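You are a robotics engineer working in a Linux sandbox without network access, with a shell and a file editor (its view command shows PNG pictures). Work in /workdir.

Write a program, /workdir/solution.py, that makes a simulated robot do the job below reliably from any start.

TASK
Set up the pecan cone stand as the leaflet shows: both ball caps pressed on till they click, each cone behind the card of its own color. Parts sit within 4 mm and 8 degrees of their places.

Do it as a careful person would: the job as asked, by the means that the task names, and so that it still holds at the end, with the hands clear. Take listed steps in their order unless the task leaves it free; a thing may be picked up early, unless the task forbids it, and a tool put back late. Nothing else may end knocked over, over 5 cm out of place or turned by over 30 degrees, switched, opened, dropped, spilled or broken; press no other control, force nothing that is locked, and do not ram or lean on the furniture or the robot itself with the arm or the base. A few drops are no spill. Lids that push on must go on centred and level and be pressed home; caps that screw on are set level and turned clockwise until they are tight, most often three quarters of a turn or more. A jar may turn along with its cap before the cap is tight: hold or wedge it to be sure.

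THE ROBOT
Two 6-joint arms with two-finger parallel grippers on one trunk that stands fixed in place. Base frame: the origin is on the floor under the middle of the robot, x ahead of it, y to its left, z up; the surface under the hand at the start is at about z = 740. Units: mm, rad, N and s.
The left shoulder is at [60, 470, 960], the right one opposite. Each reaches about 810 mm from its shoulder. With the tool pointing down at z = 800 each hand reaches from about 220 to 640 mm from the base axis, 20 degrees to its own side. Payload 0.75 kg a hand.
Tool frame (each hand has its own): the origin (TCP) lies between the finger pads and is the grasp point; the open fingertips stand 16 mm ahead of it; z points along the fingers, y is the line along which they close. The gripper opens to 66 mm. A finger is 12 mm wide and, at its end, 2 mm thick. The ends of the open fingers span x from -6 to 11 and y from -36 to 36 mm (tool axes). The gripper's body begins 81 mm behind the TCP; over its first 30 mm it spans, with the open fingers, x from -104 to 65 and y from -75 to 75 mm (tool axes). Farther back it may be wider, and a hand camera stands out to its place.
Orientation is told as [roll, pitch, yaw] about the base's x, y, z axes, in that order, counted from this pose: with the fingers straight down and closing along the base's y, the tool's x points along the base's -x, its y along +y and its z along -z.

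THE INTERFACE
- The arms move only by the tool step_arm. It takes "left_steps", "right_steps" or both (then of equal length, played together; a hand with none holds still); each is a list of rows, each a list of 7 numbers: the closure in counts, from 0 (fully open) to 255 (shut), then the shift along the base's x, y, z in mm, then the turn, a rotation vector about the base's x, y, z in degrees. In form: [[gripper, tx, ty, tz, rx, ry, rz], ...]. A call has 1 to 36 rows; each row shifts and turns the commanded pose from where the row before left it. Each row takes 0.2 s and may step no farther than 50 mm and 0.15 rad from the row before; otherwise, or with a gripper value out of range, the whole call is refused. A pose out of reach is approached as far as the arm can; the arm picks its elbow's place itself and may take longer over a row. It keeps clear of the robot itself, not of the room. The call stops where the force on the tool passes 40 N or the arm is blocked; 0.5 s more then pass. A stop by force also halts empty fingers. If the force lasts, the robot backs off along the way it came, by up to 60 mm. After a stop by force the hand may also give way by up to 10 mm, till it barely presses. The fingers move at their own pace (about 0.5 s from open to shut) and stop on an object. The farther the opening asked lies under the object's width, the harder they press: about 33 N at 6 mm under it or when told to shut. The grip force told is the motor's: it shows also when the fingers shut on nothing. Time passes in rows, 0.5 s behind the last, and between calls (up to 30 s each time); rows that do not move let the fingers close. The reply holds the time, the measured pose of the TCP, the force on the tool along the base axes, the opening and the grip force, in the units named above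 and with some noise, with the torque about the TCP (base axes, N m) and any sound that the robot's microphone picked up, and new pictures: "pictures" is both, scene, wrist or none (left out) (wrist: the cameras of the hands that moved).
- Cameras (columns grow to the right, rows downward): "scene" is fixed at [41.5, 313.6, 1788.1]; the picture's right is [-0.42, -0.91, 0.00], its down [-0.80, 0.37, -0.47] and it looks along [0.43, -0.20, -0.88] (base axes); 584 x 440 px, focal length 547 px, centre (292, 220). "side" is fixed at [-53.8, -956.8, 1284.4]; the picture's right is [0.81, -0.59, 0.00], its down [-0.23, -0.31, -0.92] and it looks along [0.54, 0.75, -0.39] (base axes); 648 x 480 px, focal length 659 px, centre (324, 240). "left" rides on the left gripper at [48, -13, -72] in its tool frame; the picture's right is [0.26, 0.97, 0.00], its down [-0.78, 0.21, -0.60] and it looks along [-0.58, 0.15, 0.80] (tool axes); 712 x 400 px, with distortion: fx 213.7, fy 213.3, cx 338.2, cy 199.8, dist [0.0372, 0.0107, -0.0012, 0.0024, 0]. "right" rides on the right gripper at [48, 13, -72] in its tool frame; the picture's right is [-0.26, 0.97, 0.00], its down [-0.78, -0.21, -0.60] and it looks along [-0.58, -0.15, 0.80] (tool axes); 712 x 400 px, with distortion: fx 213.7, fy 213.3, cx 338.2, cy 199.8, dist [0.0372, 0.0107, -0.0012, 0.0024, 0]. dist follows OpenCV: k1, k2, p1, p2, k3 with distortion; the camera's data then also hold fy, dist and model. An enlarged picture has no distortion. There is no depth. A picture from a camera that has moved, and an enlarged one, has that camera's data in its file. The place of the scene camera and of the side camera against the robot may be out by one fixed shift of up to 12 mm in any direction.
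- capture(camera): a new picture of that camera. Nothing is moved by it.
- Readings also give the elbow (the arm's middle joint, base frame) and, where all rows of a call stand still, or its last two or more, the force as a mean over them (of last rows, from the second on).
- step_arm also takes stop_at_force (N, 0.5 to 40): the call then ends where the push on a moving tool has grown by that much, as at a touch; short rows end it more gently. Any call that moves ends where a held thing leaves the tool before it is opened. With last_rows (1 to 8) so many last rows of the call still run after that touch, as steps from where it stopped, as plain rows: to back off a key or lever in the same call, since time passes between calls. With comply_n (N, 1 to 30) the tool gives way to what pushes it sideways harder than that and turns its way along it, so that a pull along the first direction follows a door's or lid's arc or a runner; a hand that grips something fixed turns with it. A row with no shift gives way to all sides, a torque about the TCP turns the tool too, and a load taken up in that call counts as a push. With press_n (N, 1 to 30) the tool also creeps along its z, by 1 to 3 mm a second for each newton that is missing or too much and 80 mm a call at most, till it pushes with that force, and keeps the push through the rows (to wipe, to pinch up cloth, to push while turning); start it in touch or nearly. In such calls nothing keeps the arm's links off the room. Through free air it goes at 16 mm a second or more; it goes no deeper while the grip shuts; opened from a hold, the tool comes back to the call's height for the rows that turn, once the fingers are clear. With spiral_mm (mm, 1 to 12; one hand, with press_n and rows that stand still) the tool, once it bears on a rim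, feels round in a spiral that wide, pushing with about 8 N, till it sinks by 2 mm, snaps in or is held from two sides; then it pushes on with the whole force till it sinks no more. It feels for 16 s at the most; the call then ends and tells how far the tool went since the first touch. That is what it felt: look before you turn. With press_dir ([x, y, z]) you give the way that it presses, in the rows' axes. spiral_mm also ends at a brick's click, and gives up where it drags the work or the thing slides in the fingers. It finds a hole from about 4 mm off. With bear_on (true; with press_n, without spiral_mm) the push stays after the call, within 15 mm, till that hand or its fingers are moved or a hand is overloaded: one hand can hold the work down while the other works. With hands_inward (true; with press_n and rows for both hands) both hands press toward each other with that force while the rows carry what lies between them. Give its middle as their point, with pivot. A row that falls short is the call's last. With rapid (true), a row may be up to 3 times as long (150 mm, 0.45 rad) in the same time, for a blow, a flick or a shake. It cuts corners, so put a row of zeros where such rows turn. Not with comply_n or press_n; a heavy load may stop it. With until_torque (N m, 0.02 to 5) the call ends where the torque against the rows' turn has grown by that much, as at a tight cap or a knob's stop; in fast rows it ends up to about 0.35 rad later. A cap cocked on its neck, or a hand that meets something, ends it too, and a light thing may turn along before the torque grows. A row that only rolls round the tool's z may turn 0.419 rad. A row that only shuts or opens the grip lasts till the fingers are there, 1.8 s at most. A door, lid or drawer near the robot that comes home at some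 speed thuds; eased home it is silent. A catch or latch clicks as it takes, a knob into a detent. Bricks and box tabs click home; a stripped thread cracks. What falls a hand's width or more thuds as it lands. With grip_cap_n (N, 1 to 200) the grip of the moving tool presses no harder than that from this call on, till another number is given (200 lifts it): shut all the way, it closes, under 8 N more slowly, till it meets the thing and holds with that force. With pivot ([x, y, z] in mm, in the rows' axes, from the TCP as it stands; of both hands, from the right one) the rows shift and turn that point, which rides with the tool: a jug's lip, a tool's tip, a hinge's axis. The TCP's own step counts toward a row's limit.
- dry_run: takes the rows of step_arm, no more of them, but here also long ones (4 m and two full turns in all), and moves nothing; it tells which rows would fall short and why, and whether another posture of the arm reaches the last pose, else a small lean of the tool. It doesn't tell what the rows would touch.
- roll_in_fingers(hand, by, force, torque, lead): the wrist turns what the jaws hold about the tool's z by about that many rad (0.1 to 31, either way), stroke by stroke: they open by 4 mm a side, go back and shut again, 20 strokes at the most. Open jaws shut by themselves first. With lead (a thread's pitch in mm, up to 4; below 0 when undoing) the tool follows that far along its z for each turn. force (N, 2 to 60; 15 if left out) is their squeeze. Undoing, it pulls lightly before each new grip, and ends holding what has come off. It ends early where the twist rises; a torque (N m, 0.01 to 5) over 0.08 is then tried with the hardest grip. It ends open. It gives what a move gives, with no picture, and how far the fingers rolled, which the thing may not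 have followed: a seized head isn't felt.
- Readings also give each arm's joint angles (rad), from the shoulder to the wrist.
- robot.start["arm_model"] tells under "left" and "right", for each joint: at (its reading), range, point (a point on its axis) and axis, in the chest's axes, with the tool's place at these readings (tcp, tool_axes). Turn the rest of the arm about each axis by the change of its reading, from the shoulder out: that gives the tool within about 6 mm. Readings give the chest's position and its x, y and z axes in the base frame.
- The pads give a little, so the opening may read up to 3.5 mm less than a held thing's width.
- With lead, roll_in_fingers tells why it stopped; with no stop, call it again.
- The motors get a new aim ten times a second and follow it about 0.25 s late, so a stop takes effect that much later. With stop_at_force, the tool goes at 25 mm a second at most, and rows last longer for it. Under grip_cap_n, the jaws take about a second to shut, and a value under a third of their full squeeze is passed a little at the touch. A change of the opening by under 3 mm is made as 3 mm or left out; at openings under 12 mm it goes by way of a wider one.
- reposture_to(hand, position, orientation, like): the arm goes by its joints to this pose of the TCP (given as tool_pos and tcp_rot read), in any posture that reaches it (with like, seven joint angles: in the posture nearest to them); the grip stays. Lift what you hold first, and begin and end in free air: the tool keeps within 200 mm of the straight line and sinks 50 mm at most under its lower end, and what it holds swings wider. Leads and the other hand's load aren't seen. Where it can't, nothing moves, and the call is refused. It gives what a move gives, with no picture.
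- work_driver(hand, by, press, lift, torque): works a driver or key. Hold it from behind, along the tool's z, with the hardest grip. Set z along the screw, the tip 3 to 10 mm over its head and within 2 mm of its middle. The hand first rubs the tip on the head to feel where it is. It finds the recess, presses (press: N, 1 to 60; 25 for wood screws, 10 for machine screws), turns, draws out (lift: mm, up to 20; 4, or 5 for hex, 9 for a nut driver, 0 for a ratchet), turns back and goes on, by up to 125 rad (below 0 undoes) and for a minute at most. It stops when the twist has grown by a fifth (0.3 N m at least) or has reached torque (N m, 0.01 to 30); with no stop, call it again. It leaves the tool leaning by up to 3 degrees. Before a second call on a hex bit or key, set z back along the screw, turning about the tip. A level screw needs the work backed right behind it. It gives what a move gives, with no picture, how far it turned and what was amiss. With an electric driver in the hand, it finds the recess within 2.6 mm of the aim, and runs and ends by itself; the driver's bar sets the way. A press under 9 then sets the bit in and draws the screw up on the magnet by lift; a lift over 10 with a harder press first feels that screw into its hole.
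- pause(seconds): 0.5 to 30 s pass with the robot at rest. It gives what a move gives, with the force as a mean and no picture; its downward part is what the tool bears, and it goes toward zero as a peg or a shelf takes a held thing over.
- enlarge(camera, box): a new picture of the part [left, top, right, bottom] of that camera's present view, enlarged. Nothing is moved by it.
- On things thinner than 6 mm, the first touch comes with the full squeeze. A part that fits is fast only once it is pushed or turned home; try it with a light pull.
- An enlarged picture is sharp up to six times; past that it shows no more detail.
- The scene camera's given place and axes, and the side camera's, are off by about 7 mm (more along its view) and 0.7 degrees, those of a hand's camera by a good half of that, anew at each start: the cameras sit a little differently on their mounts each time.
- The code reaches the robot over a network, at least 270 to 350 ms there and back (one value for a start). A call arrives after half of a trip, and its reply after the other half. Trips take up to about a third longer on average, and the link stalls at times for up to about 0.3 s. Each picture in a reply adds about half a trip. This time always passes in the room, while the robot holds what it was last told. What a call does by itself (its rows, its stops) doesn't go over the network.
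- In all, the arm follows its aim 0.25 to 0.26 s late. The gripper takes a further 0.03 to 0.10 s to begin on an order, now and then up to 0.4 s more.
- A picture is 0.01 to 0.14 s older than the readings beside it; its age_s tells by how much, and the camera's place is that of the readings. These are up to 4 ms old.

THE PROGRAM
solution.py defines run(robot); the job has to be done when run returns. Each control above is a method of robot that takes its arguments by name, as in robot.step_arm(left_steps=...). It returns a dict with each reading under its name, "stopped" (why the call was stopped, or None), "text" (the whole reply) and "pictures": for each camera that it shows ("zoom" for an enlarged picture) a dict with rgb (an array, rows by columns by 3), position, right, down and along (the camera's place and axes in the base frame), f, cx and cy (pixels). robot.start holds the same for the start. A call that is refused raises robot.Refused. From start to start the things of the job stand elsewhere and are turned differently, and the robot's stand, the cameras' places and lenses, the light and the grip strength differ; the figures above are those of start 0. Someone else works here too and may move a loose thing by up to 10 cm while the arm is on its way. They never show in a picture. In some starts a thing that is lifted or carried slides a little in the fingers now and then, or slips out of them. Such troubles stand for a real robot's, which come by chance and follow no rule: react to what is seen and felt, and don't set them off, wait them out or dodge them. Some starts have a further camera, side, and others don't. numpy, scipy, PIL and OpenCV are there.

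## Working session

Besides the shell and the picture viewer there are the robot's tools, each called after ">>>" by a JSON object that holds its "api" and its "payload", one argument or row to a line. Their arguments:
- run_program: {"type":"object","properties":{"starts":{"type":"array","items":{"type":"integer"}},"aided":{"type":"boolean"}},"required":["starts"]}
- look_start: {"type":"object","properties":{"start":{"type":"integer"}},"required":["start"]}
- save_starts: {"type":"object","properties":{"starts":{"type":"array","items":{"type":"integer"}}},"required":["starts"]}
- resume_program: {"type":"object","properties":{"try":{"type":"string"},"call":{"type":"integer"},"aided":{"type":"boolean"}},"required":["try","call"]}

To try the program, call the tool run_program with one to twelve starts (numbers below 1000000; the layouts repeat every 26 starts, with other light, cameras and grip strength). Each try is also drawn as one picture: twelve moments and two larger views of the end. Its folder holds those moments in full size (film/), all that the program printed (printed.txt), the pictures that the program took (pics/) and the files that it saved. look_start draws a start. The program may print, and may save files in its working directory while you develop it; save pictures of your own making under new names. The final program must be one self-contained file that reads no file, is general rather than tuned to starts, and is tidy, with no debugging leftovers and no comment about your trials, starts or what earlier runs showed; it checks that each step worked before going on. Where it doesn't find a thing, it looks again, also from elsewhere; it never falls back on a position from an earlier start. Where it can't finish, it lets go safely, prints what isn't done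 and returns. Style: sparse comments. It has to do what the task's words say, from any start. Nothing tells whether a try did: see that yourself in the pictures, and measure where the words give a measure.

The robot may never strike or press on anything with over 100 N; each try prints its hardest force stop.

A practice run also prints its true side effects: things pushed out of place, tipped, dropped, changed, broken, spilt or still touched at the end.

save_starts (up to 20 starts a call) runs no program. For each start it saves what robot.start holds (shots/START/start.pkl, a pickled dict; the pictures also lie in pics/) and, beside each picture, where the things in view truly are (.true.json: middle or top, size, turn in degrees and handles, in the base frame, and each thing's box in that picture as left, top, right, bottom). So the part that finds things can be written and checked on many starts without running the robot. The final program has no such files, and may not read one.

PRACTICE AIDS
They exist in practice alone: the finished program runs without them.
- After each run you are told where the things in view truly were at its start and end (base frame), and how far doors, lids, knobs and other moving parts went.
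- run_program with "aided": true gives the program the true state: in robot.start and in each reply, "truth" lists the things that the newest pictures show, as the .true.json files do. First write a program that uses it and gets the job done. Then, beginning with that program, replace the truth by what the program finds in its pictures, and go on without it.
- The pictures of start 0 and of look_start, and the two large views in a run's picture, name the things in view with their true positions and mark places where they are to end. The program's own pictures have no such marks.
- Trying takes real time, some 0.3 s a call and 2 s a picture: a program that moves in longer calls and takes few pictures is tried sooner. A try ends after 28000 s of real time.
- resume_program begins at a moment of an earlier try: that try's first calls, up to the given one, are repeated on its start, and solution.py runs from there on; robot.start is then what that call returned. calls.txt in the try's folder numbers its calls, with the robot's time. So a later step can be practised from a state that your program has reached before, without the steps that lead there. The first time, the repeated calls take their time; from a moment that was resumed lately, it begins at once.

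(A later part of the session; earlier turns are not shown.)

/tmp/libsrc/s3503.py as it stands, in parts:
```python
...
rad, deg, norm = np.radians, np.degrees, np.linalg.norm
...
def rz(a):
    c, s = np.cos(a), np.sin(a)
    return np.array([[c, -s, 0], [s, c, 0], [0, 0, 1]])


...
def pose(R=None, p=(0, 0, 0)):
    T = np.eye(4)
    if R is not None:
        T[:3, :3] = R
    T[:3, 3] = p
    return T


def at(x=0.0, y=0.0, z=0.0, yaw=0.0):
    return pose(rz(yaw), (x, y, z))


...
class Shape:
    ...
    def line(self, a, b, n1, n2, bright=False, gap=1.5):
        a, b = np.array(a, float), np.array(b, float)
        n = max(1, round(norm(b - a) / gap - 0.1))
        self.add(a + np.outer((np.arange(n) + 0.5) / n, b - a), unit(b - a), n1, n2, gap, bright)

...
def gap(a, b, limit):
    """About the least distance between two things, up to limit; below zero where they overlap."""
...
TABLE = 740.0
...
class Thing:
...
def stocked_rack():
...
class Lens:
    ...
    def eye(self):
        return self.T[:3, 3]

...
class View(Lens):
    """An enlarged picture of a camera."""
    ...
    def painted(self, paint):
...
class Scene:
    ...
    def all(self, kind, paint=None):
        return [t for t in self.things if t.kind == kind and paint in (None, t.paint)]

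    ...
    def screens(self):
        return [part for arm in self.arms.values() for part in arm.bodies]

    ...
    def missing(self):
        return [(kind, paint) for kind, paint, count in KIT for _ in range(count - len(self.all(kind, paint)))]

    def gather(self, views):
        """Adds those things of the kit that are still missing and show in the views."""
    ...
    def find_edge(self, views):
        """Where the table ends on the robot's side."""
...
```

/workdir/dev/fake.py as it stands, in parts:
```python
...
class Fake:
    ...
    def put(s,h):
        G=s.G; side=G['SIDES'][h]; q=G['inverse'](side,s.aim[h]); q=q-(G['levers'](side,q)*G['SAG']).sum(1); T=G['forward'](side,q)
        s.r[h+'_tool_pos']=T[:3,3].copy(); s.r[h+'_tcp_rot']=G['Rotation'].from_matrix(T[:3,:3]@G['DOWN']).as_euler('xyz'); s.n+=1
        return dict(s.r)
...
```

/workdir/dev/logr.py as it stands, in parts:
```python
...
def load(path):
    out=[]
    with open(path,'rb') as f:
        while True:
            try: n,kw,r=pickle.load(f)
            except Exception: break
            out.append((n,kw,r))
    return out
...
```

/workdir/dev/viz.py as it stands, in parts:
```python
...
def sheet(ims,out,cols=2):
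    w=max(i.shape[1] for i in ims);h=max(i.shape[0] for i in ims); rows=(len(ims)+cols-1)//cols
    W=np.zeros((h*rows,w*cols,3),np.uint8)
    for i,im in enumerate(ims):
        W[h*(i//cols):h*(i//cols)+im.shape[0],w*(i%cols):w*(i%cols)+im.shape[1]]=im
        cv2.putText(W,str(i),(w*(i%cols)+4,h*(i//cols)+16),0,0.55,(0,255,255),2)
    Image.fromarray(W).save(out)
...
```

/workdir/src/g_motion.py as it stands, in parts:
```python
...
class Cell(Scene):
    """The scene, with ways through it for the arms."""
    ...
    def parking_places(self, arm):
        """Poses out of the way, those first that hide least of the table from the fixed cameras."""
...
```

```bash
cd /workdir; cat src/g_motion.py dev/hooks.py dev/fake.py dev/t3.py dev/mk.py dev/lib.py dev/logr.py dev/viz.py dev/det.py
```

```text
# ---------------------------------------------------------------- getting about

SWEEP = np.array([550, 550, 450, 220, 220, 150])
CALIBRATION_VIEWS = (((420, -300, 960), 0, 0, 0), ((430, -250, 960), 90, 0, 0), ((430, -250, 960), -70, 0, 0),
                     ((450, -120, 960), -30, 30, 50), ((330, -120, 950), 50, 0, 0), ((400, -80, 950), 50, 35, 50),
                     ((300, -100, 950), 140, 20, 50), ((330, -330, 980), 20, 35, 30), ((400, -200, 960), 30, 30, 80),
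                     ((380, -150, 980), -20, 15, 0), ((450, -200, 990), 110, 25, 20), ((350, -220, 970), 60, 40, 30))


def pointing(position, yaw=0.0, lean=0.0, toward=0.0):
    """A tool pose: fingers down, turned by yaw, then leaning toward a heading; in degrees."""
    return pose(rot(rz(rad(toward)) @ -Y * rad(lean)) @ rz(rad(yaw)) @ DOWN, position)


class Cell(Scene):
    """The scene, with ways through it for the arms."""

    def __init__(self, robot):
        super().__init__(robot)
        self.table = body(0.0, 0.0, slices(((0, 1200), (-1200, 900), (600, TABLE))), pitch=5000)
        # the robot's own platform, and what lies to both sides of the work
        self.bounds = [body(margin, 0.0, slices(limits), pitch=5000) for margin, limits in (
            (5.0, ((-300, 172), (-700, 700), (600, 835))), (-20.0, ((-300, 1200), (590, 900), (600, 2000))),
            (5.0, ((200, 1200), (-1200, -590), (600, 860))))]
        self.parks = {}

    def other(self, arm):
        return next(a for a in self.arms.values() if a is not arm)

    def room(self, arm, q, width, others, limit, load=None):
        """The least room, beyond their margins, between others and the arm at q with a load (shape and grip)."""
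        T = arm.place(arm.ghosts, q, width)
        moving = arm.ghosts + ([Thing("load", T=T @ load[1], shape=load[0])] if load else [])
        apart = norm(np.array([m.middle for m in moving])[:, None] - [o.middle for o in others], axis=2)
        apart -= np.add.outer([m.shape.radius for m in moving], [o.shape.radius for o in others])
        for i, k in zip(*np.nonzero(apart < limit + 30)):
            margin = moving[i].margin + others[k].margin
            limit = min(limit, gap(moving[i], others[k], limit + margin) - margin)
        return limit

    def obstacles(self, *without):
        return [t for t in self.things if t not in without] + self.bounds + [self.table]

    def route(self, arm, goal):
        """Joint readings to pass through on a clear way to goal, or None."""
        load = arm.held and (arm.held.shape, arm.grip)
        others = self.obstacles(arm.held) + self.other(arm).bodies
        room = lambda q, limit: self.room(arm, q, arm.width, others, limit, load)
        if self.room(arm, goal, arm.width, self.other(arm).bodies, 30, load) < 30:
            return None
        ends = [(q, room(q, 25)) for q in (arm.q, goal)]
        known = {}

        def clear(a, b):
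            length, gone = norm((b - a) * SWEEP), 0
            while gone < length:
                q = a + (b - a) * gone / length
                need = min(20, *(r - 1.5 + 0.1 * norm((q - end) * SWEEP) for end, r in ends))
                spare = room(q, need + 40) - need
                if spare < 0:
                    return False
                gone += spare + max(need, 5) * 0.7
            return True

        def above(q, height, inward):
            T = arm.place(arm.ghosts, q, arm.width)
            T[2, 3] = max(T[2, 3], height)
            toward = unit((shoulder(arm.side) - T[:3, 3]) * [1, 1, 0])
            ways = (arm.solve(pose(p=toward * d) @ T) for d in range(inward, inward + 200, 20))
            return next((way for way in ways if way is not None), q)

        options = [[arm.q, goal]]
        for height in (830, 880, 930, 990, 1050, 1110):
            for inward in (0, 100, 200):
                a, b = above(arm.q, height, 0), above(goal, height, 0)
                via = [above(arm.q, height, inward), above(goal, height, inward)]
                options += [[arm.q, via[0], goal], [arm.q, via[1], goal], [arm.q, *via, goal], [arm.q, a, *via, b, goal]]
        options.sort(key=lambda o: norm(np.diff(o, axis=0) * SWEEP, axis=1).sum())
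        rng = np.random.default_rng(0)
        for height in (880, 950, 1030, 1100) * 12:
            a, b = above(arm.q, height, 0), above(goal, height, 0)
            via = np.clip(a + (b - a) * rng.random(6) + rng.normal(size=6) * 0.2, LOW + 0.1, HIGH - 0.1)
            options.append([arm.q, a, via, b, goal])
        for option in options:
            for a, b in zip(option, option[1:]):
                key = a.tobytes() + b.tobytes()
                if key not in known:
                    known[key] = clear(a, b)
                if not known[key]:
                    break
            else:
                return option
        return None

    def travel(self, arm, T, giving_way=True):
        """Takes the tool to T by a clear way; the other arm makes room if it has to."""
        if not arm.aim_known:
            arm.reset_aim()
        if norm(T[:3, 3] - arm.T[:3, 3]) > 80:
            arm.bias = np.zeros(6)
            arm.update()
        goal = arm.solve(T)
        if goal is None:
            raise Trouble(f"out of the {arm.name} arm's reach")
        route = self.route(arm, goal)
        if route is None and giving_way:
            self.park(self.other(arm))
            route = self.route(arm, goal)
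        if route is None:
            raise Trouble(f"no clear way for the {arm.name} arm")
        path = []
        for a, b in zip(route, route[1:]):
            rows = max(norm((b - a) * SWEEP) / 38, norm(b - a) / 0.12)
            if rows > 0.05:
                path += [a + (b - a) * t for t in eased(rows)]
        arm.follow(path or [goal])

    def park(self, arm):
        self.travel(arm, self.parks[arm.name], giving_way=False)

    def parking_places(self, arm):
        """Poses out of the way, those first that hide least of the table from the fixed cameras."""
        P = WORK_MIDDLE + np.c_[np.mgrid[-280:281:40, -480:481:40].reshape(2, -1).T, np.zeros(15 * 25)]
        places = []
        for heading in (-70, -40, -10, 20, 50) if arm.side > 0 else (-5, -25, -45):
            T = pointing(shoulder(arm.side) + rz(rad(heading)) @ [270, 0, 110], heading)
            arm.place(arm.ghosts, arm.solve(T), OPEN)
            hidden = sum((~in_sight(eye[:3, 3], P, arm.ghosts)).mean() * (1 if name == "scene" else 0.3)
                         for name, eye in self.fixed.items())
            places.append((hidden + 0.0002 * arm.side * heading, T))
        return [T for _, T in sorted(places, key=lambda place: place[0])]

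    def overview(self, camera):
        views = [self.snap(camera, round_about(np.array([500, y, TABLE]), (260, 200))) for y in (300, 20, -270)]
        for view in views:
            view.doubt = (12.0, 0.5)
        return views

    def survey(self):
        """Finds the kit, and calibrates the cameras and the arms on it."""
        places = {name: self.parking_places(arm) for name, arm in self.arms.items()}
        views = []
        for turn in (1, 0):
            self.parks = {name: some[0 if turn else -1] for name, some in places.items()}
            for name, arm in self.arms.items():
                self.travel(arm, self.parks[name])
            views += self.overview("scene")
            self.gather(views[-3:])
            if len(self.missing()) < 4:
                break
        if len(self.missing()) > 9:
            raise Trouble("the kit isn't to be seen")
        self.parks = {name: some[0] for name, some in places.items()}
        for camera in self.fixed:
            if camera != "scene":
                views += self.overview(camera)
                search([Trace(v, self.things) for v in views[-3:]], Freedom(views[-3:], spread(12, 0.9), views[-1].eye))
        views = self.calibrate(views)
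        self.find_edge(views)
        for thing in [t for t in self.things if t.on is None]:
            traces = [Trace(view, self.family(thing), self.things) for view in views]
            if max(quality([trace], thing) * (len(trace) > 10) for trace in traces) < 0.6 or support(traces) < 0.4:
                self.things = [t for t in self.things if t not in self.family(thing)]
        self.gather(views)

    def calibrate(self, views):
        fits = {name: Calibration(arm) for name, arm in self.arms.items()}
        freedoms = [*fits.values(), Freedom(self.things, sliding(15, 0.8), WORK_MIDDLE)]
        freedoms += [self.freedom(thing, 5) for thing in self.things if thing.on is None]
        marks = [t for t in self.things if t.kind != "leaflet"]
        traces = []
        for camera in self.fixed:
            some = [view for view in views if view.camera == camera]
            freedoms.append(Freedom(some, spread(9, 0.7), some[0].eye))
            traces += [Trace(view, marks) for view in some]
            doubt = refine(traces, freedoms, (5, 4, 3))
        for k, (name, arm) in enumerate(self.arms.items()):
            fit, own = fits[name], slice(k * len(ERRORS), (k + 1) * len(ERRORS))
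            for (x, y, z), yaw, lean, toward in CALIBRATION_VIEWS:
                if len(fit.readings) == 8:
                    break
                try:
                    self.travel(arm, pointing((x, y if arm.side > 0 else 80 - y, z), arm.side * yaw, lean, arm.side * toward))
                except Trouble:
                    continue
                view = self.snap(name, apply(self.lens(name).T, [(-100, -93, 100), (110, 30, 100)]))
                J, expected = fit.slopes(arm.q), view.T
                S = J @ doubt[own, own] @ J.T + spread(2.5, 0.5) ** 2 + spread((12, 12, 0), 0) ** 2 * (not fit.readings)
                free = Freedom([view] + view.screens, 1.3 * np.linalg.cholesky(S), view.eye)
                search([Trace(view, marks)], free, 1500)
                trace = Trace(view, marks)
                refine([trace], [free], (5, 4, 3, 2))
                if support([trace]) > 0.55:
                    eye = expected[:3, 3]
                    freedoms.append(Freedom([view], spread(0.4, 0.08), eye, untwist(view.T @ inv(expected), eye)))
                    fit.readings[view] = arm.q
                    traces.append(trace)
                    doubt = refine(traces, freedoms, (3, 2))
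            self.park(arm)
            if len(fit.readings) < 5:
                raise Trouble(f"the {name} arm couldn't be calibrated")
        refine([Trace(trace.view, marks) for trace in traces], freedoms, (3, 2, 2))
        self.fixed = {view.camera: view.T for view in views}
        return [trace.view for trace in traces]
"""development hooks: logging, overlays, checkpoints"""
import pickle,time,os,cv2,numpy as np
from logr import Log
from viz import draw,sheet
class Ctx: n=0; t0=time.time(); c0=time.process_time(); log=None
def wire(im,v,things,col,s=1):
    for t in things:
        for c in t.shape.corners:
            uv,d=v.project(c@t.T[:3,:3].T+t.T[:3,3])
            if d.min()>3:
                h=cv2.convexHull(((uv+.5)*s-.5).astype(np.float32))[:,0]; cv2.polylines(im,[np.round(h*16).astype(np.int32)],True,col,1,cv2.LINE_AA,4)
def say(*a):
    with open('dev.txt','a') as f: print(f'[{Ctx.log.n if Ctx.log else 0}]',*a,file=f)
def install(G,robot):
    Ctx.log=robot=Log(robot); np.set_printoptions(precision=2,suppress=True,linewidth=200)
    Scene,Trace=G['Scene'],G['Trace']; fit=Scene.fit
    def fit2(self,views,focus):
        Ctx.n+=1; T0={t:t.T.copy() for t in focus}; t0=time.process_time()
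        out=fit(self,views,focus); ims=[]
        for v in views:
            ims.append(draw([Trace(v,self.things,most=900)],1))
        os.makedirs('looks',exist_ok=True); sheet(ims,f'looks/{Ctx.n:03d}.jpg',len(ims))
        msg=[]
        for t,q in zip(focus,out):
            xi=G['untwist'](t.T@G['inv'](T0[t]),T0[t][:3,3]); msg.append(f'{t} {q:.2f} d{xi[:3].round(1)} {np.degrees(xi[3:]).round(1)}')
        say(f'look{Ctx.n}',','.join(v.camera for v in views),' | '.join(msg),*[f'{n[0]}b{a.bias[:3].round(1)}{np.degrees(np.linalg.norm(a.bias[3:])):.2f}' for n,a in self.arms.items() if any(v.camera==n for v in views)],f'{time.process_time()-t0:.1f}s')
        return out
    Scene.fit=fit2
    return robot
"""a robot without physics or pictures, for trying the planner"""
import pickle,numpy as np
class Fake:
    class Refused(Exception): pass
    def __init__(s,G,start):
        s.G=G; s.start=pickle.load(open(f'/workdir/shots/{start}/start.pkl','rb')); s.r={k:v for k,v in s.start.items() if k!='pictures'}; s.aim={}; s.rows=0; s.n=0
        s.r.update(stopped=None,text='')
    def put(s,h):
        G=s.G; side=G['SIDES'][h]; q=G['inverse'](side,s.aim[h]); q=q-(G['levers'](side,q)*G['SAG']).sum(1); T=G['forward'](side,q)
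        s.r[h+'_tool_pos']=T[:3,3].copy(); s.r[h+'_tcp_rot']=G['Rotation'].from_matrix(T[:3,:3]@G['DOWN']).as_euler('xyz'); s.n+=1
        return dict(s.r)
    def reposture_to(s,hand,position,orientation):
        G=s.G; s.aim[hand]=G['pose'](G['Rotation'].from_euler('xyz',orientation).as_matrix()@G['DOWN'],position); return s.put(hand)
    def step_arm(s,left_steps=None,right_steps=None,**kw):
        G=s.G; h='left' if left_steps else 'right'
        if h not in s.aim: s.reposture_to(h,s.r[h+'_tool_pos'],s.r[h+'_tcp_rot'])
        for x in left_steps or right_steps:
            T=s.aim[h]; s.aim[h]=G['pose'](G['rot'](np.radians(x[4:]))@T[:3,:3],T[:3,3]+x[1:4]); s.rows+=1; s.r[h+'_gripper_width']=66-x[0]*.2588
        return s.put(h)
import hooks,time
from hooks import say,wire
from viz import sheet
def pinch(point, closing, approach):
    R = np.column_stack([np.cross(closing, approach), closing, approach])
    return pose(R, point - R @ TIP)
def run(robot):
    robot=hooks.install(globals(),robot)
    c=Cell(robot); c.survey(); base=c.all('base')[0]; arm=c.arms['left']
    say('base',base.T[:3,3],deg(yaw_of(base.T)))
    opts=[]
    for s in (1,-1):
      for lean in (15,25):
        G=pinch(np.array([-122.8,-20,9]),s*X,rx(rad(lean))@-Z); q=arm.solve(base.T@G)
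        if q is not None: opts.append((abs(q[5])+lean/50,G))
    G=min(opts,key=lambda o:o[0])[1]
    arm.set_fingers(17.5); c.travel(arm,backed(base.T@G,45))
    c.look(['left'],round_about(apply(base.T,[-90,0,16]),90),{base:3})
    for h in (16,14):
        arm.descend(raised(base.T@G,h)); say(arm.miss(raised(base.T@G,h),[TIP]))
        c.look(['left'],round_about(apply(base.T,[-110,-20,16]),60),{base:1})
    arm.descend(raised(base.T@G,12)); say(arm.miss(raised(base.T@G,12),[TIP]))
    arm.move(base.T@G,speed=4,free=False); say(arm.miss(base.T@G,[TIP]))
    arm.set_fingers(0); say('width',arm.width)
    piv=apply(base.T,[0,0,0]); B0=base.T.copy()
    for xi in ([-10,0,0,0,0,0],[-20,0,0,0,0,0],[-20,20,0,0,0,0],[-10,20,0,0,0,.2],[0,30,0,0,0,.4],[10,45,0,0,0,.6],[30,50,0,0,0,.65]):
        B=twist(np.array(xi,float),piv)@B0; H=inv(arm.T)@base.T
        arm.move(B@G,speed=5,free=False); base.T=arm.T@H; base.T=at(*base.T[:2,3],TABLE,yaw_of(base.T))
        r=robot.pause(seconds=.5)
        c.look(['left','scene'],round_about(base.middle,170),{base:10})
        say(xi,'miss',arm.miss(B@G,[TIP]),'base err',(base.T-B)[:3,3],deg(yaw_of(base.T)-yaw_of(B)),'w',arm.width,r['left_contact_force'],r['left_moment'])
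    arm.set_fingers(17); arm.move(raised(arm.T,40)); c.park(arm)
"""mk.py [test file] : builds solution.py from src (+ a development tail)"""
import glob,sys
src=''.join(open(f).read() for f in sorted(glob.glob('/workdir/src/[a-z]_*.py')))
if len(sys.argv)>1: src+='\n\nimport sys; sys.path.insert(0,"/workdir/dev")\n'+open(sys.argv[1]).read()
compile(src,'solution.py','exec'); open('/workdir/solution.py','w').write(src); print(len(src.splitlines()),'lines')
import glob,os
_src=''.join(open(f).read() for f in sorted(glob.glob('/workdir/src/[a-z]_*.py')))
os.makedirs('/tmp/libsrc',exist_ok=True); _p=f'/tmp/libsrc/s{os.getpid()}.py'; open(_p,'w').write(_src)
exec(compile(_src,_p,'exec'))
np.set_printoptions(precision=2,suppress=True,linewidth=200)
import pickle,time,numpy as np,cv2
class Log:
    """wraps the robot and records each call"""
    def __init__(s,robot,name='log.pkl'):
        s.r=robot; s.f=open(name,'wb'); s.Refused=robot.Refused; s.start=robot.start; s.n=0; s.put('start',{},robot.start)
    def put(s,name,kw,r,note=None):
        r=dict(r); pics={}
        for c,p in (r.get('pictures') or {}).items():
            p=dict(p); p['png']=cv2.imencode('.png',p.pop('rgb'))[1]; pics[c]=p
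        r['pictures']=pics
        pickle.dump((name,kw,r),s.f); s.f.flush()
    def note(s,**kw):
        pickle.dump(('note',kw,{}),s.f); s.f.flush()
    def __getattr__(s,name):
        def call(**kw):
            r=getattr(s.r,name)(**kw); s.n+=1; s.put(name,kw,r); return r
        return call
def load(path):
    out=[]
    with open(path,'rb') as f:
        while True:
            try: n,kw,r=pickle.load(f)
            except Exception: break
            out.append((n,kw,r))
    return out
def pic(p):
    p=dict(p); p['rgb']=cv2.imdecode(p['png'],1); return p
import numpy as np, cv2
from PIL import Image
def draw(traces,s=2,meas=True):
    v=traces[0].view
    im=cv2.resize(v.rgb,None,fx=s,fy=s,interpolation=cv2.INTER_CUBIC)
    for t in traces:
        if not len(t): continue
        t.update(); o,c=t.measure(2)
        for p,oo,cc in zip(t.uv,o,c):
            col=(0,255,0) if (abs(oo)<1.3 and cc>0) else (255,0,255)
            cv2.circle(im,tuple(int(round(x*16)) for x in (p+.5)*s-.5),int(16*(1.0 if s<1.5 else 1.3)),col,-1,cv2.LINE_AA,4)
    return im
def sheet(ims,out,cols=2):
    w=max(i.shape[1] for i in ims);h=max(i.shape[0] for i in ims); rows=(len(ims)+cols-1)//cols
    W=np.zeros((h*rows,w*cols,3),np.uint8)
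    for i,im in enumerate(ims):
        W[h*(i//cols):h*(i//cols)+im.shape[0],w*(i%cols):w*(i%cols)+im.shape[1]]=im
        cv2.putText(W,str(i),(w*(i%cols)+4,h*(i//cols)+16),0,0.55,(0,255,255),2)
    Image.fromarray(W).save(out)
def plot(curves,w=640,h=170,title=''):
    im=np.full((h,w,3),255,np.uint8); allv=np.concatenate(curves); lo,hi=allv.min(),allv.max(); hi=max(hi,lo+1e-6)
    Y=lambda v:int(h-10-(v-lo)/(hi-lo)*(h-20)); step=10**np.floor(np.log10((hi-lo)/1.5))
    for g in np.arange(np.ceil(lo/step)*step,hi,step): cv2.line(im,(0,Y(g)),(w,Y(g)),(225,225,225)); cv2.putText(im,'%g'%round(g,6),(0,Y(g)),0,.35,(90,90,90))
    for c,col in zip(curves,((220,0,0),(0,0,220),(0,150,0),(200,130,0))):
        P=np.array([(30+i*(w-40)//max(len(c)-1,1),Y(v)) for i,v in enumerate(c)],np.int32); cv2.polylines(im,[P],False,col,1,cv2.LINE_AA)
        for p in P: cv2.circle(im,tuple(int(x) for x in p),2,col,-1)
    cv2.rectangle(im,(0,0),(w-1,h-1),(0,0,0)); cv2.putText(im,title,(40,14),0,.45,(0,0,0)); return im
import sys,time; sys.path.insert(0,'dev')
from lib import *; from logr import load,pic; from viz import *
ims=[]
for d in sorted(glob.glob('runs/009_*')):
    L=load(d+'/log.pkl'); V=[]
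    for n,kw,r in L:
        if n=='enlarge' and kw['camera']=='scene':
            v=View(pic(r['pictures']['zoom'])); v.doubt=(12,.5); V.append(v)
    known=[]; print(d,[round(v.grain,4) for v in V])
    for kind,paint,n in (('rack',None,1),('base',None,1),('shelf',None,2),('sign','dark',1),('cone','red',2),('cone','green',2),('cone','blue',2),('cap','red',2)):
        t0=time.time(); g=stocked_rack() if kind=='rack' else [Thing(kind,paint,np.eye(4))]
        F=sorted([f for v in V for f in detect(v,g,(520,0),(330,520),known)],key=lambda f:-f[0]); got=[]
        for q,T in F:
            m=apply(T,g[0].shape.middle)
            if all(norm(m-o[1])>20 for o in got): got.append((q,m,T))
        for q,m,T in got[:n]:
            g=stocked_rack() if kind=='rack' else [Thing(kind,paint,np.eye(4))]; put(g,T); known+=g
        print(' ',kind,paint,'%.1fs'%(time.time()-t0),[(round(q,2),int(m[0]),int(m[1]),int(deg(yaw_of(T)))) for q,m,T in got[:n+1]])
    ims+=[draw([Trace(v,known)],1) for v in V]
sheet(ims[:9],'/tmp/a.png',3); sheet(ims[9:],'/tmp/b.png',3)
```

```bash
cd /workdir; ls shots | tr '\n' ' '; ls runs; ls pics | head -30; ls shots/0/pics; python3 -c "
import json
print(json.dumps(json.load(open('shots/0/pics/000_scene.true.json')))[:3500])"
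```

```text
0 1 10 11 12 13 14 15 16 17 18 19 2 20 21 22 23 24 25 3 4 5 6 7 8 9 002_start1
004_start0
005_start0
006_start0
007_start0
008_start0
009_start27
009_start29
009_start30
009_start33
009_start36
009_start38
010_start27
010_start30
011_start0
012_start0
013_start0
014_start0
015_start0
016_start0
017_start0
018_start0
000_left.json
000_left.png
000_left.true.json
000_right.json
000_right.png
000_right.true.json
000_scene.json
000_scene.png
000_scene.true.json
000_side.json
000_side.png
000_side.true.json
{"time_s": 0.0, "things": [{"name": "stand base", "centre": [592.0, 70.0, 748.0], "size": [256.0, 172.0, 16.0], "yaw": -85.0, "tilt": 0, "foot_top_z": [740.0, 756.0], "box": [220, 140, 358, 227]}, {"name": "end board", "centre": [510.0, -123.0, 812.0], "size": [10.0, 128.0, 132.0], "yaw": -86.0, "tilt": 0, "foot_top_z": [746.0, 878.0], "box": [367, 139, 409, 211]}, {"name": "cone shelf", "centre": [355.0, 70.0, 745.0], "size": [250.0, 54.0, 10.0], "yaw": -90.0, "tilt": 0, "foot_top_z": [740.0, 750.0], "box": [278, 250, 399, 323]}, {"name": "sign post", "centre": [558.0, -220.0, 788.0], "size": [18.0, 18.0, 85.0], "yaw": -86.0, "tilt": 0, "foot_top_z": [746.0, 831.0], "box": [410, 134, 421, 158]}, {"name": "end board", "centre": [513.0, -173.0, 812.0], "size": [10.0, 128.0, 132.0], "yaw": -86.0, "tilt": 0, "foot_top_z": [746.0, 878.0], "box": [388, 130, 429, 201]}, {"name": "cone shelf", "centre": [441.0, 55.0, 745.0], "size": [250.0, 54.0, 10.0], "yaw": -92.0, "tilt": 0, "foot_top_z": [740.0, 750.0], "box": [274, 216, 385, 281]}, {"name": "sign post", "centre": [474.0, -225.0, 788.0], "size": [18.0, 18.0, 85.0], "yaw": -86.0, "tilt": 0, "foot_top_z": [746.0, 831.0], "box": [429, 163, 444, 186]}, {"name": "sign board", "centre": [516.0, -409.0, 762.0], "size":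 [250.0, 16.0, 44.0], "yaw": -164.0, "tilt": 0, "foot_top_z": [740.0, 784.0], "box": [447, 98, 544, 179]}, {"name": "red pecan cone", "centre": [455.0, 255.0, 753.0], "size": [47.0, 47.0, 122.0], "yaw": -90.0, "tilt": 79, "foot_top_z": [718.0, 788.0], "box": [214, 250, 237, 279]}, {"name": "red pecan cone", "centre": [615.0, 331.0, 753.0], "size": [47.0, 47.0, 122.0], "yaw": -90.0, "tilt": 79, "foot_top_z": [718.0, 788.0], "box": [153, 201, 184, 256]}, {"name": "red flavor card", "centre": [524.0, -286.0, 766.0], "size": [56.0, 2.0, 40.0], "yaw": -86.0, "tilt": 0, "foot_top_z": [746.0, 786.0], "box": [435, 143, 459, 161]}, {"name": "green pecan cone", "centre": [455.0, 331.0, 753.0], "size": [47.0, 47.0, 122.0], "yaw": -90.0, "tilt": 79, "foot_top_z": [718.0, 788.0], "box": [179, 264, 211, 320]}, {"name": "green pecan cone", "centre": [615.0, 407.0, 753.0], "size": [47.0, 47.0, 122.0], "yaw": -90.0, "tilt": 79, "foot_top_z": [718.0, 788.0], "box": [118, 215, 149, 270]}, {"name": "green flavor card", "centre": [572.0, -283.0, 766.0], "size": [56.0, 2.0, 40.0], "yaw": -86.0, "tilt": 0, "foot_top_z": [746.0, 786.0], "box": [422, 128, 446, 146]}, {"name": "blue pecan cone", "centre": [455.0, 407.0, 753.0], "size": [47.0, 47.0, 122.0], "yaw": -90.0, "tilt": 79, "foot_top_z": [718.0, 788.0], "box": [142, 280, 176, 340]}, {"name": "blue pecan cone", "centre": [615.0, 255.0, 753.0], "size": [47.0, 47.0, 122.0], "yaw": -90.0, "tilt": 79, "foot_top_z": [718.0, 788.0], "box": [187, 188, 218, 241]}]}
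```

View /workdir/start0/pics/000_scene.png

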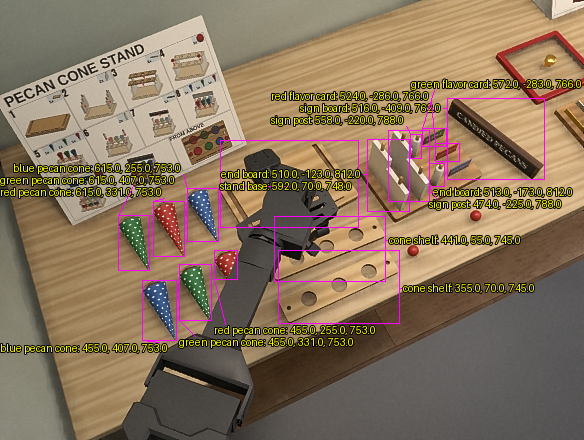

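View /workdir/start0/pics/000_side.png

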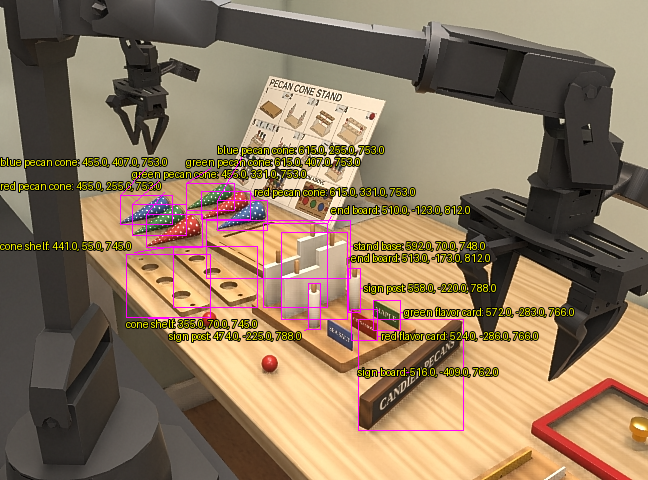

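```bash
cd /workdir; cat > dev/mkscenes.py <<'E'
import sys,json,pickle; sys.path.insert(0,'dev')
from lib import *
from fake import Fake
out={}
for n in range(26):
    c=Cell(Fake(globals(),n)); tr={}
    for cam in ('scene','side','left','right'):
        p=f'shots/{n}/pics/000_{cam}.true.json'
        if os.path.exists(p):
            for t in json.load(open(p))['things']: tr[(t['name'],tuple(t['centre']))]=t
    tr=list(tr.values()); th=[]
    B=[t for t in tr if t['name']=='end board']; P=[t for t in tr if t['name']=='sign post']
    yaw=rad(B[0]['yaw']); R=rz(yaw); b=min(B,key=lambda t:np.array(t['centre'])@R[:,0])
    g=stocked_rack(); put(g,pose(R,np.r_[b['centre'][:2],TABLE]+R@[92,0,0])); th+=g
    err=[min(norm(p.T[:2,3]-t['centre'][:2]) for p in g if p.kind=='post') for t in P]
    for t in tr:
        k={'stand base':'base','cone shelf':'shelf','sign board':'sign'}.get(t['name'])
        if k: th.append(Thing(k,'dark' if k=='sign' else None,at(*t['centre'][:2],TABLE,rad(t['yaw']))))
        if 'pecan cone' in t['name']:
            x=Thing('cone',t['name'].split()[0]); x.T=at(*t['centre'][:2],TABLE,rad(t['yaw']+90))@x.rest; th.append(x)
    c.things=th
    V=[View(c.robot.start['pictures'][k],k) for k in ('scene','side') if k in c.robot.start['pictures']]
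    for v in V: v.doubt=(12,.5); v.screens=c.screens()
    c.gather(V); c.find_edge(V[:1])
    print(n,len(B),np.round(err,1),c.missing(),c.edge,len(V),sorted({t['yaw'] for t in tr if 'pecan cone' in t['name']}),flush=True)
    out[n]=dict(edge=c.edge,things=[(t.kind,t.paint,t.T) for t in c.things])
pickle.dump(out,open('dev/scenes.pkl','wb'))
E
time python3 dev/mkscenes.py
```

```text
0 2 [0.9 1.3] [('cap', 'red')] 312.0 2 [-90.0]
1 2 [0. 1.] [('cap', 'red'), ('cap', 'red')] 260.822561426117 2 [-90.0]
2 2 [0.7 0.7] [] 246.0 2 [-90.0]
3 2 [1.3 0.4] [] 243.0 2 [-90.0]
4 2 [0. 0.] [('cap', 'red'), ('cap', 'red')] 318.0 2 [-90.0]
5 2 [1.3 1.1] [('cap', 'red'), ('cap', 'red')] 237.0 2 [-90.0]
6 2 [1.  1.4] [] 246.0 2 [-90.0]
7 2 [0.2 0.5] [('cap', 'red'), ('cap', 'red')] 237.0 2 [-90.0]
8 2 [0.4 0.4] [('leaflet', 'white')] 252.0 2 [-90.0]
9 2 [0. 0.] [('cap', 'red'), ('cap', 'red')] 240.0 2 [-90.0]
10 2 [0. 0.] [('cap', 'red'), ('cap', 'red')] 255.0 2 [-90.0]
11 2 [0. 0.] [] 237.0 2 [-90.0]
12 2 [1.1 1. ] [('cap', 'red'), ('cap', 'red')] 174.0 2 [-90.0]
13 2 [0.7 0.7] [] 258.0 2 [-90.0]
14 2 [0.3 1.1] [('cap', 'red'), ('cap', 'red')] 255.0 2 [-90.0]
15 2 [0.3 1.2] [('cap', 'red')] 222.0 2 [-90.0]
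16 2 [1.  0.2] [('cap', 'red'), ('cap', 'red')] 255.0 2 [-90.0]
17 2 [1.3 1.2] [('cap', 'red'), ('cap', 'red')] 288.0 2 [-90.0]
18 2 [1. 0.] [('cap', 'red'), ('cap', 'red')] 243.0 2 [-90.0]
19 2 [1.3 1.3] [('cap', 'red')] 219.0 2 [-90.0]
20 2 [0.6 0.9] [] 240.0 2 [-90.0]
21 2 [0.7 0.8] [('cap', 'red'), ('cap', 'red')] 246.0 2 [-90.0]
22 2 [0.8 0.7] [('cap', 'red'), ('cap', 'red')] 219.0 2 [-90.0]
23 2 [1.1 0.9] [('cap', 'red')] 214.0 2 [-90.0]
24 2 [0.8 0.8] [('cap', 'red'), ('cap', 'red'), ('leaflet', 'white')] 177.0 2 [-90.0]
25 2 [0.8 0.5] [('cap', 'red'), ('cap', 'red')] 240.0 2 [-90.0]
real	1m0.602s
user	1m0.282s
sys	0m0.314s
```

```bash
cd /workdir; cat > dev/mkscenes2.py <<'E'
import sys,json,pickle; sys.path.insert(0,'dev')
from lib import *
from fake import Fake
from viz import sheet
S=pickle.load(open('dev/scenes.pkl','rb'))
for n in range(26):
    st=pickle.load(open(f'shots/{n}/start.pkl','rb')); th=[Thing(*t) for t in S[n]['things'] if t[0]!='cap']
    caps=[t[2][:2,3] for t in S[n]['things'] if t[0]=='cap']
    for cam in ('side','scene','right'):
        v=View(st['pictures'][cam]); m=v.painted('red').astype(np.uint8)
        k,lab,stats,cen=cv2.connectedComponentsWithStats(m)
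        for s,c in zip(stats[1:],cen[1:]):
            d=v.T[:3,:3]@np.r_[(c-v.c)/v.f,1]; P=v.eye+d*(751-v.eye[2])/d[2]; r=11.8*v.f/((P-v.eye)@v.T[:3,2])
            if .5<s[4]/(np.pi*r*r)<1.5 and .7<s[2]/s[3]<1.4 and 200<P[0]<450 and -420<P[1]<0 and len(caps)<2 and all(norm(P[:2]-q)>40 for q in caps):
                t=Thing('cap','red',at(*P[:2],TABLE))
                if all(gap(t,o,0)>-3 for o in th): caps.append(P[:2])
    th+=[Thing('cap','red',at(*p,TABLE)) for p in caps]
    if not any(t.kind=='leaflet' for t in th):
        far=[t for t in th if t.kind=='cone']; x=max(t.T[0,3] for t in far); y=np.mean([t.T[1,3] for t in far])
        th.append(Thing('leaflet','white',at(x+170,y,TABLE,rad(-90))))
    S[n]['things']=[(t.kind,t.paint,t.T) for t in th]; S[n]['edge']=min((185,235,285),key=lambda e:abs(e+12-S[n]['edge']))
    print(n,np.round(caps).tolist(),S[n]['edge'])
pickle.dump(S,open('dev/scenes.pkl','wb'))
E
python3 dev/mkscenes2.py
cat > dev/off.py <<'E'
"""offline scenes"""
import pickle,cv2,numpy as np
from fake import Fake
def scene(G,n,cls=None):
    S=pickle.load(open('/workdir/dev/scenes.pkl','rb'))[n]; c=(cls or G['Cell'])(Fake(G,n)); c.edge=S['edge']
    for k,p,T in S['things']:
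        if k=='rack':
            g=G['stocked_rack'](); G['put'](g,T); c.things+=g
        elif k not in('board','post','card'): c.things.append(G['Thing'](k,p,T))
    c.parks={name:c.parking_places(arm)[0] for name,arm in c.arms.items()}
    return c
COL={'red':(220,30,30),'green':(0,160,0),'blue':(30,60,220),'white':(120,120,120),'dark':(60,30,0),None:(190,130,50)}
def top(c,title='',extra=(),s=.36):
    im=np.full((int(800*s),int(1180*s),3),255,np.uint8); px=lambda P:np.round(np.c_[600-P[:,1],900-P[:,0]]*s*16).astype(np.int32)
    cv2.line(im,*map(tuple,px(np.array([[c.edge,600],[c.edge,-600]]))),(0,0,0),1,cv2.LINE_AA,4)
    for y in (470,-470):
        for r in (521,625): cv2.circle(im,tuple(px(np.array([[60,y]]))[0]),int(r*s*16),(215,215,215),1,cv2.LINE_AA,4)
    for t in list(c.things)+list(extra):
        for k in t.shape.corners:
            cv2.polylines(im,[cv2.convexHull(px(k@t.T[:3,:3].T+t.T[:3,3]))],True,COL[t.paint] if t in c.things else (200,0,200),1,cv2.LINE_AA,4)
        if t.kind=='base': cv2.line(im,*map(tuple,px(np.array([[-90,-72,0],[90,-72,0]])@t.T[:3,:3].T+t.T[:3,3])),(200,0,200),2,cv2.LINE_AA,4)
    cv2.putText(im,title,(im.shape[1]-150,16),0,.5,(0,0,0)); cv2.rectangle(im,(0,0),(im.shape[1]-1,im.shape[0]-1),(0,0,0))
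    return im
E
python3 - <<'E'
import sys; sys.path.insert(0,'dev')
from lib import *; from off import *; from viz import sheet
sheet([top(scene(globals(),n),str(n)) for n in range(26)],'/tmp/a.png',4)
E
```

```text
0 [[356.0, -257.0], [345.0, -89.0]] 285
1 [[287.0, -246.0], [309.0, -59.0]] 235
2 [[363.0, -197.0], [403.0, -98.0]] 235
3 [[320.0, -225.0], [343.0, -160.0]] 235
4 [[363.0, -99.0], [414.0, -138.0]] 285
5 [[340.0, -149.0], [331.0, -199.0]] 235
6 [[298.0, -134.0], [332.0, -63.0]] 235
7 [[275.0, -142.0], [262.0, -262.0]] 235
8 [[274.0, -230.0], [288.0, -177.0]] 235
9 [[361.0, -115.0], [305.0, -194.0]] 235
10 [[335.0, -213.0], [352.0, -116.0]] 235
11 [[376.0, -279.0], [360.0, -196.0]] 235
12 [[301.0, -195.0], [298.0, -345.0]] 185
13 [[306.0, -220.0], [363.0, -167.0]] 235
14 [[348.0, -221.0], [365.0, -301.0]] 235
15 [[315.0, -257.0]] 185
16 [[349.0, -127.0], [302.0, -112.0]] 235
17 [[392.0, -168.0], [328.0, -250.0]] 285
18 [[387.0, -160.0], [305.0, -252.0]] 235
19 [[373.0, -109.0], [275.0, -261.0]] 185
20 [[329.0, -208.0], [408.0, -184.0]] 235
21 [[337.0, -219.0], [294.0, -120.0]] 235
22 [[301.0, -163.0], [275.0, -216.0]] 185
23 [[306.0, -145.0], [257.0, -302.0]] 185
24 [[309.0, -183.0], [282.0, -296.0]] 185
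25 [[388.0, -115.0], [370.0, -226.0]] 235
```

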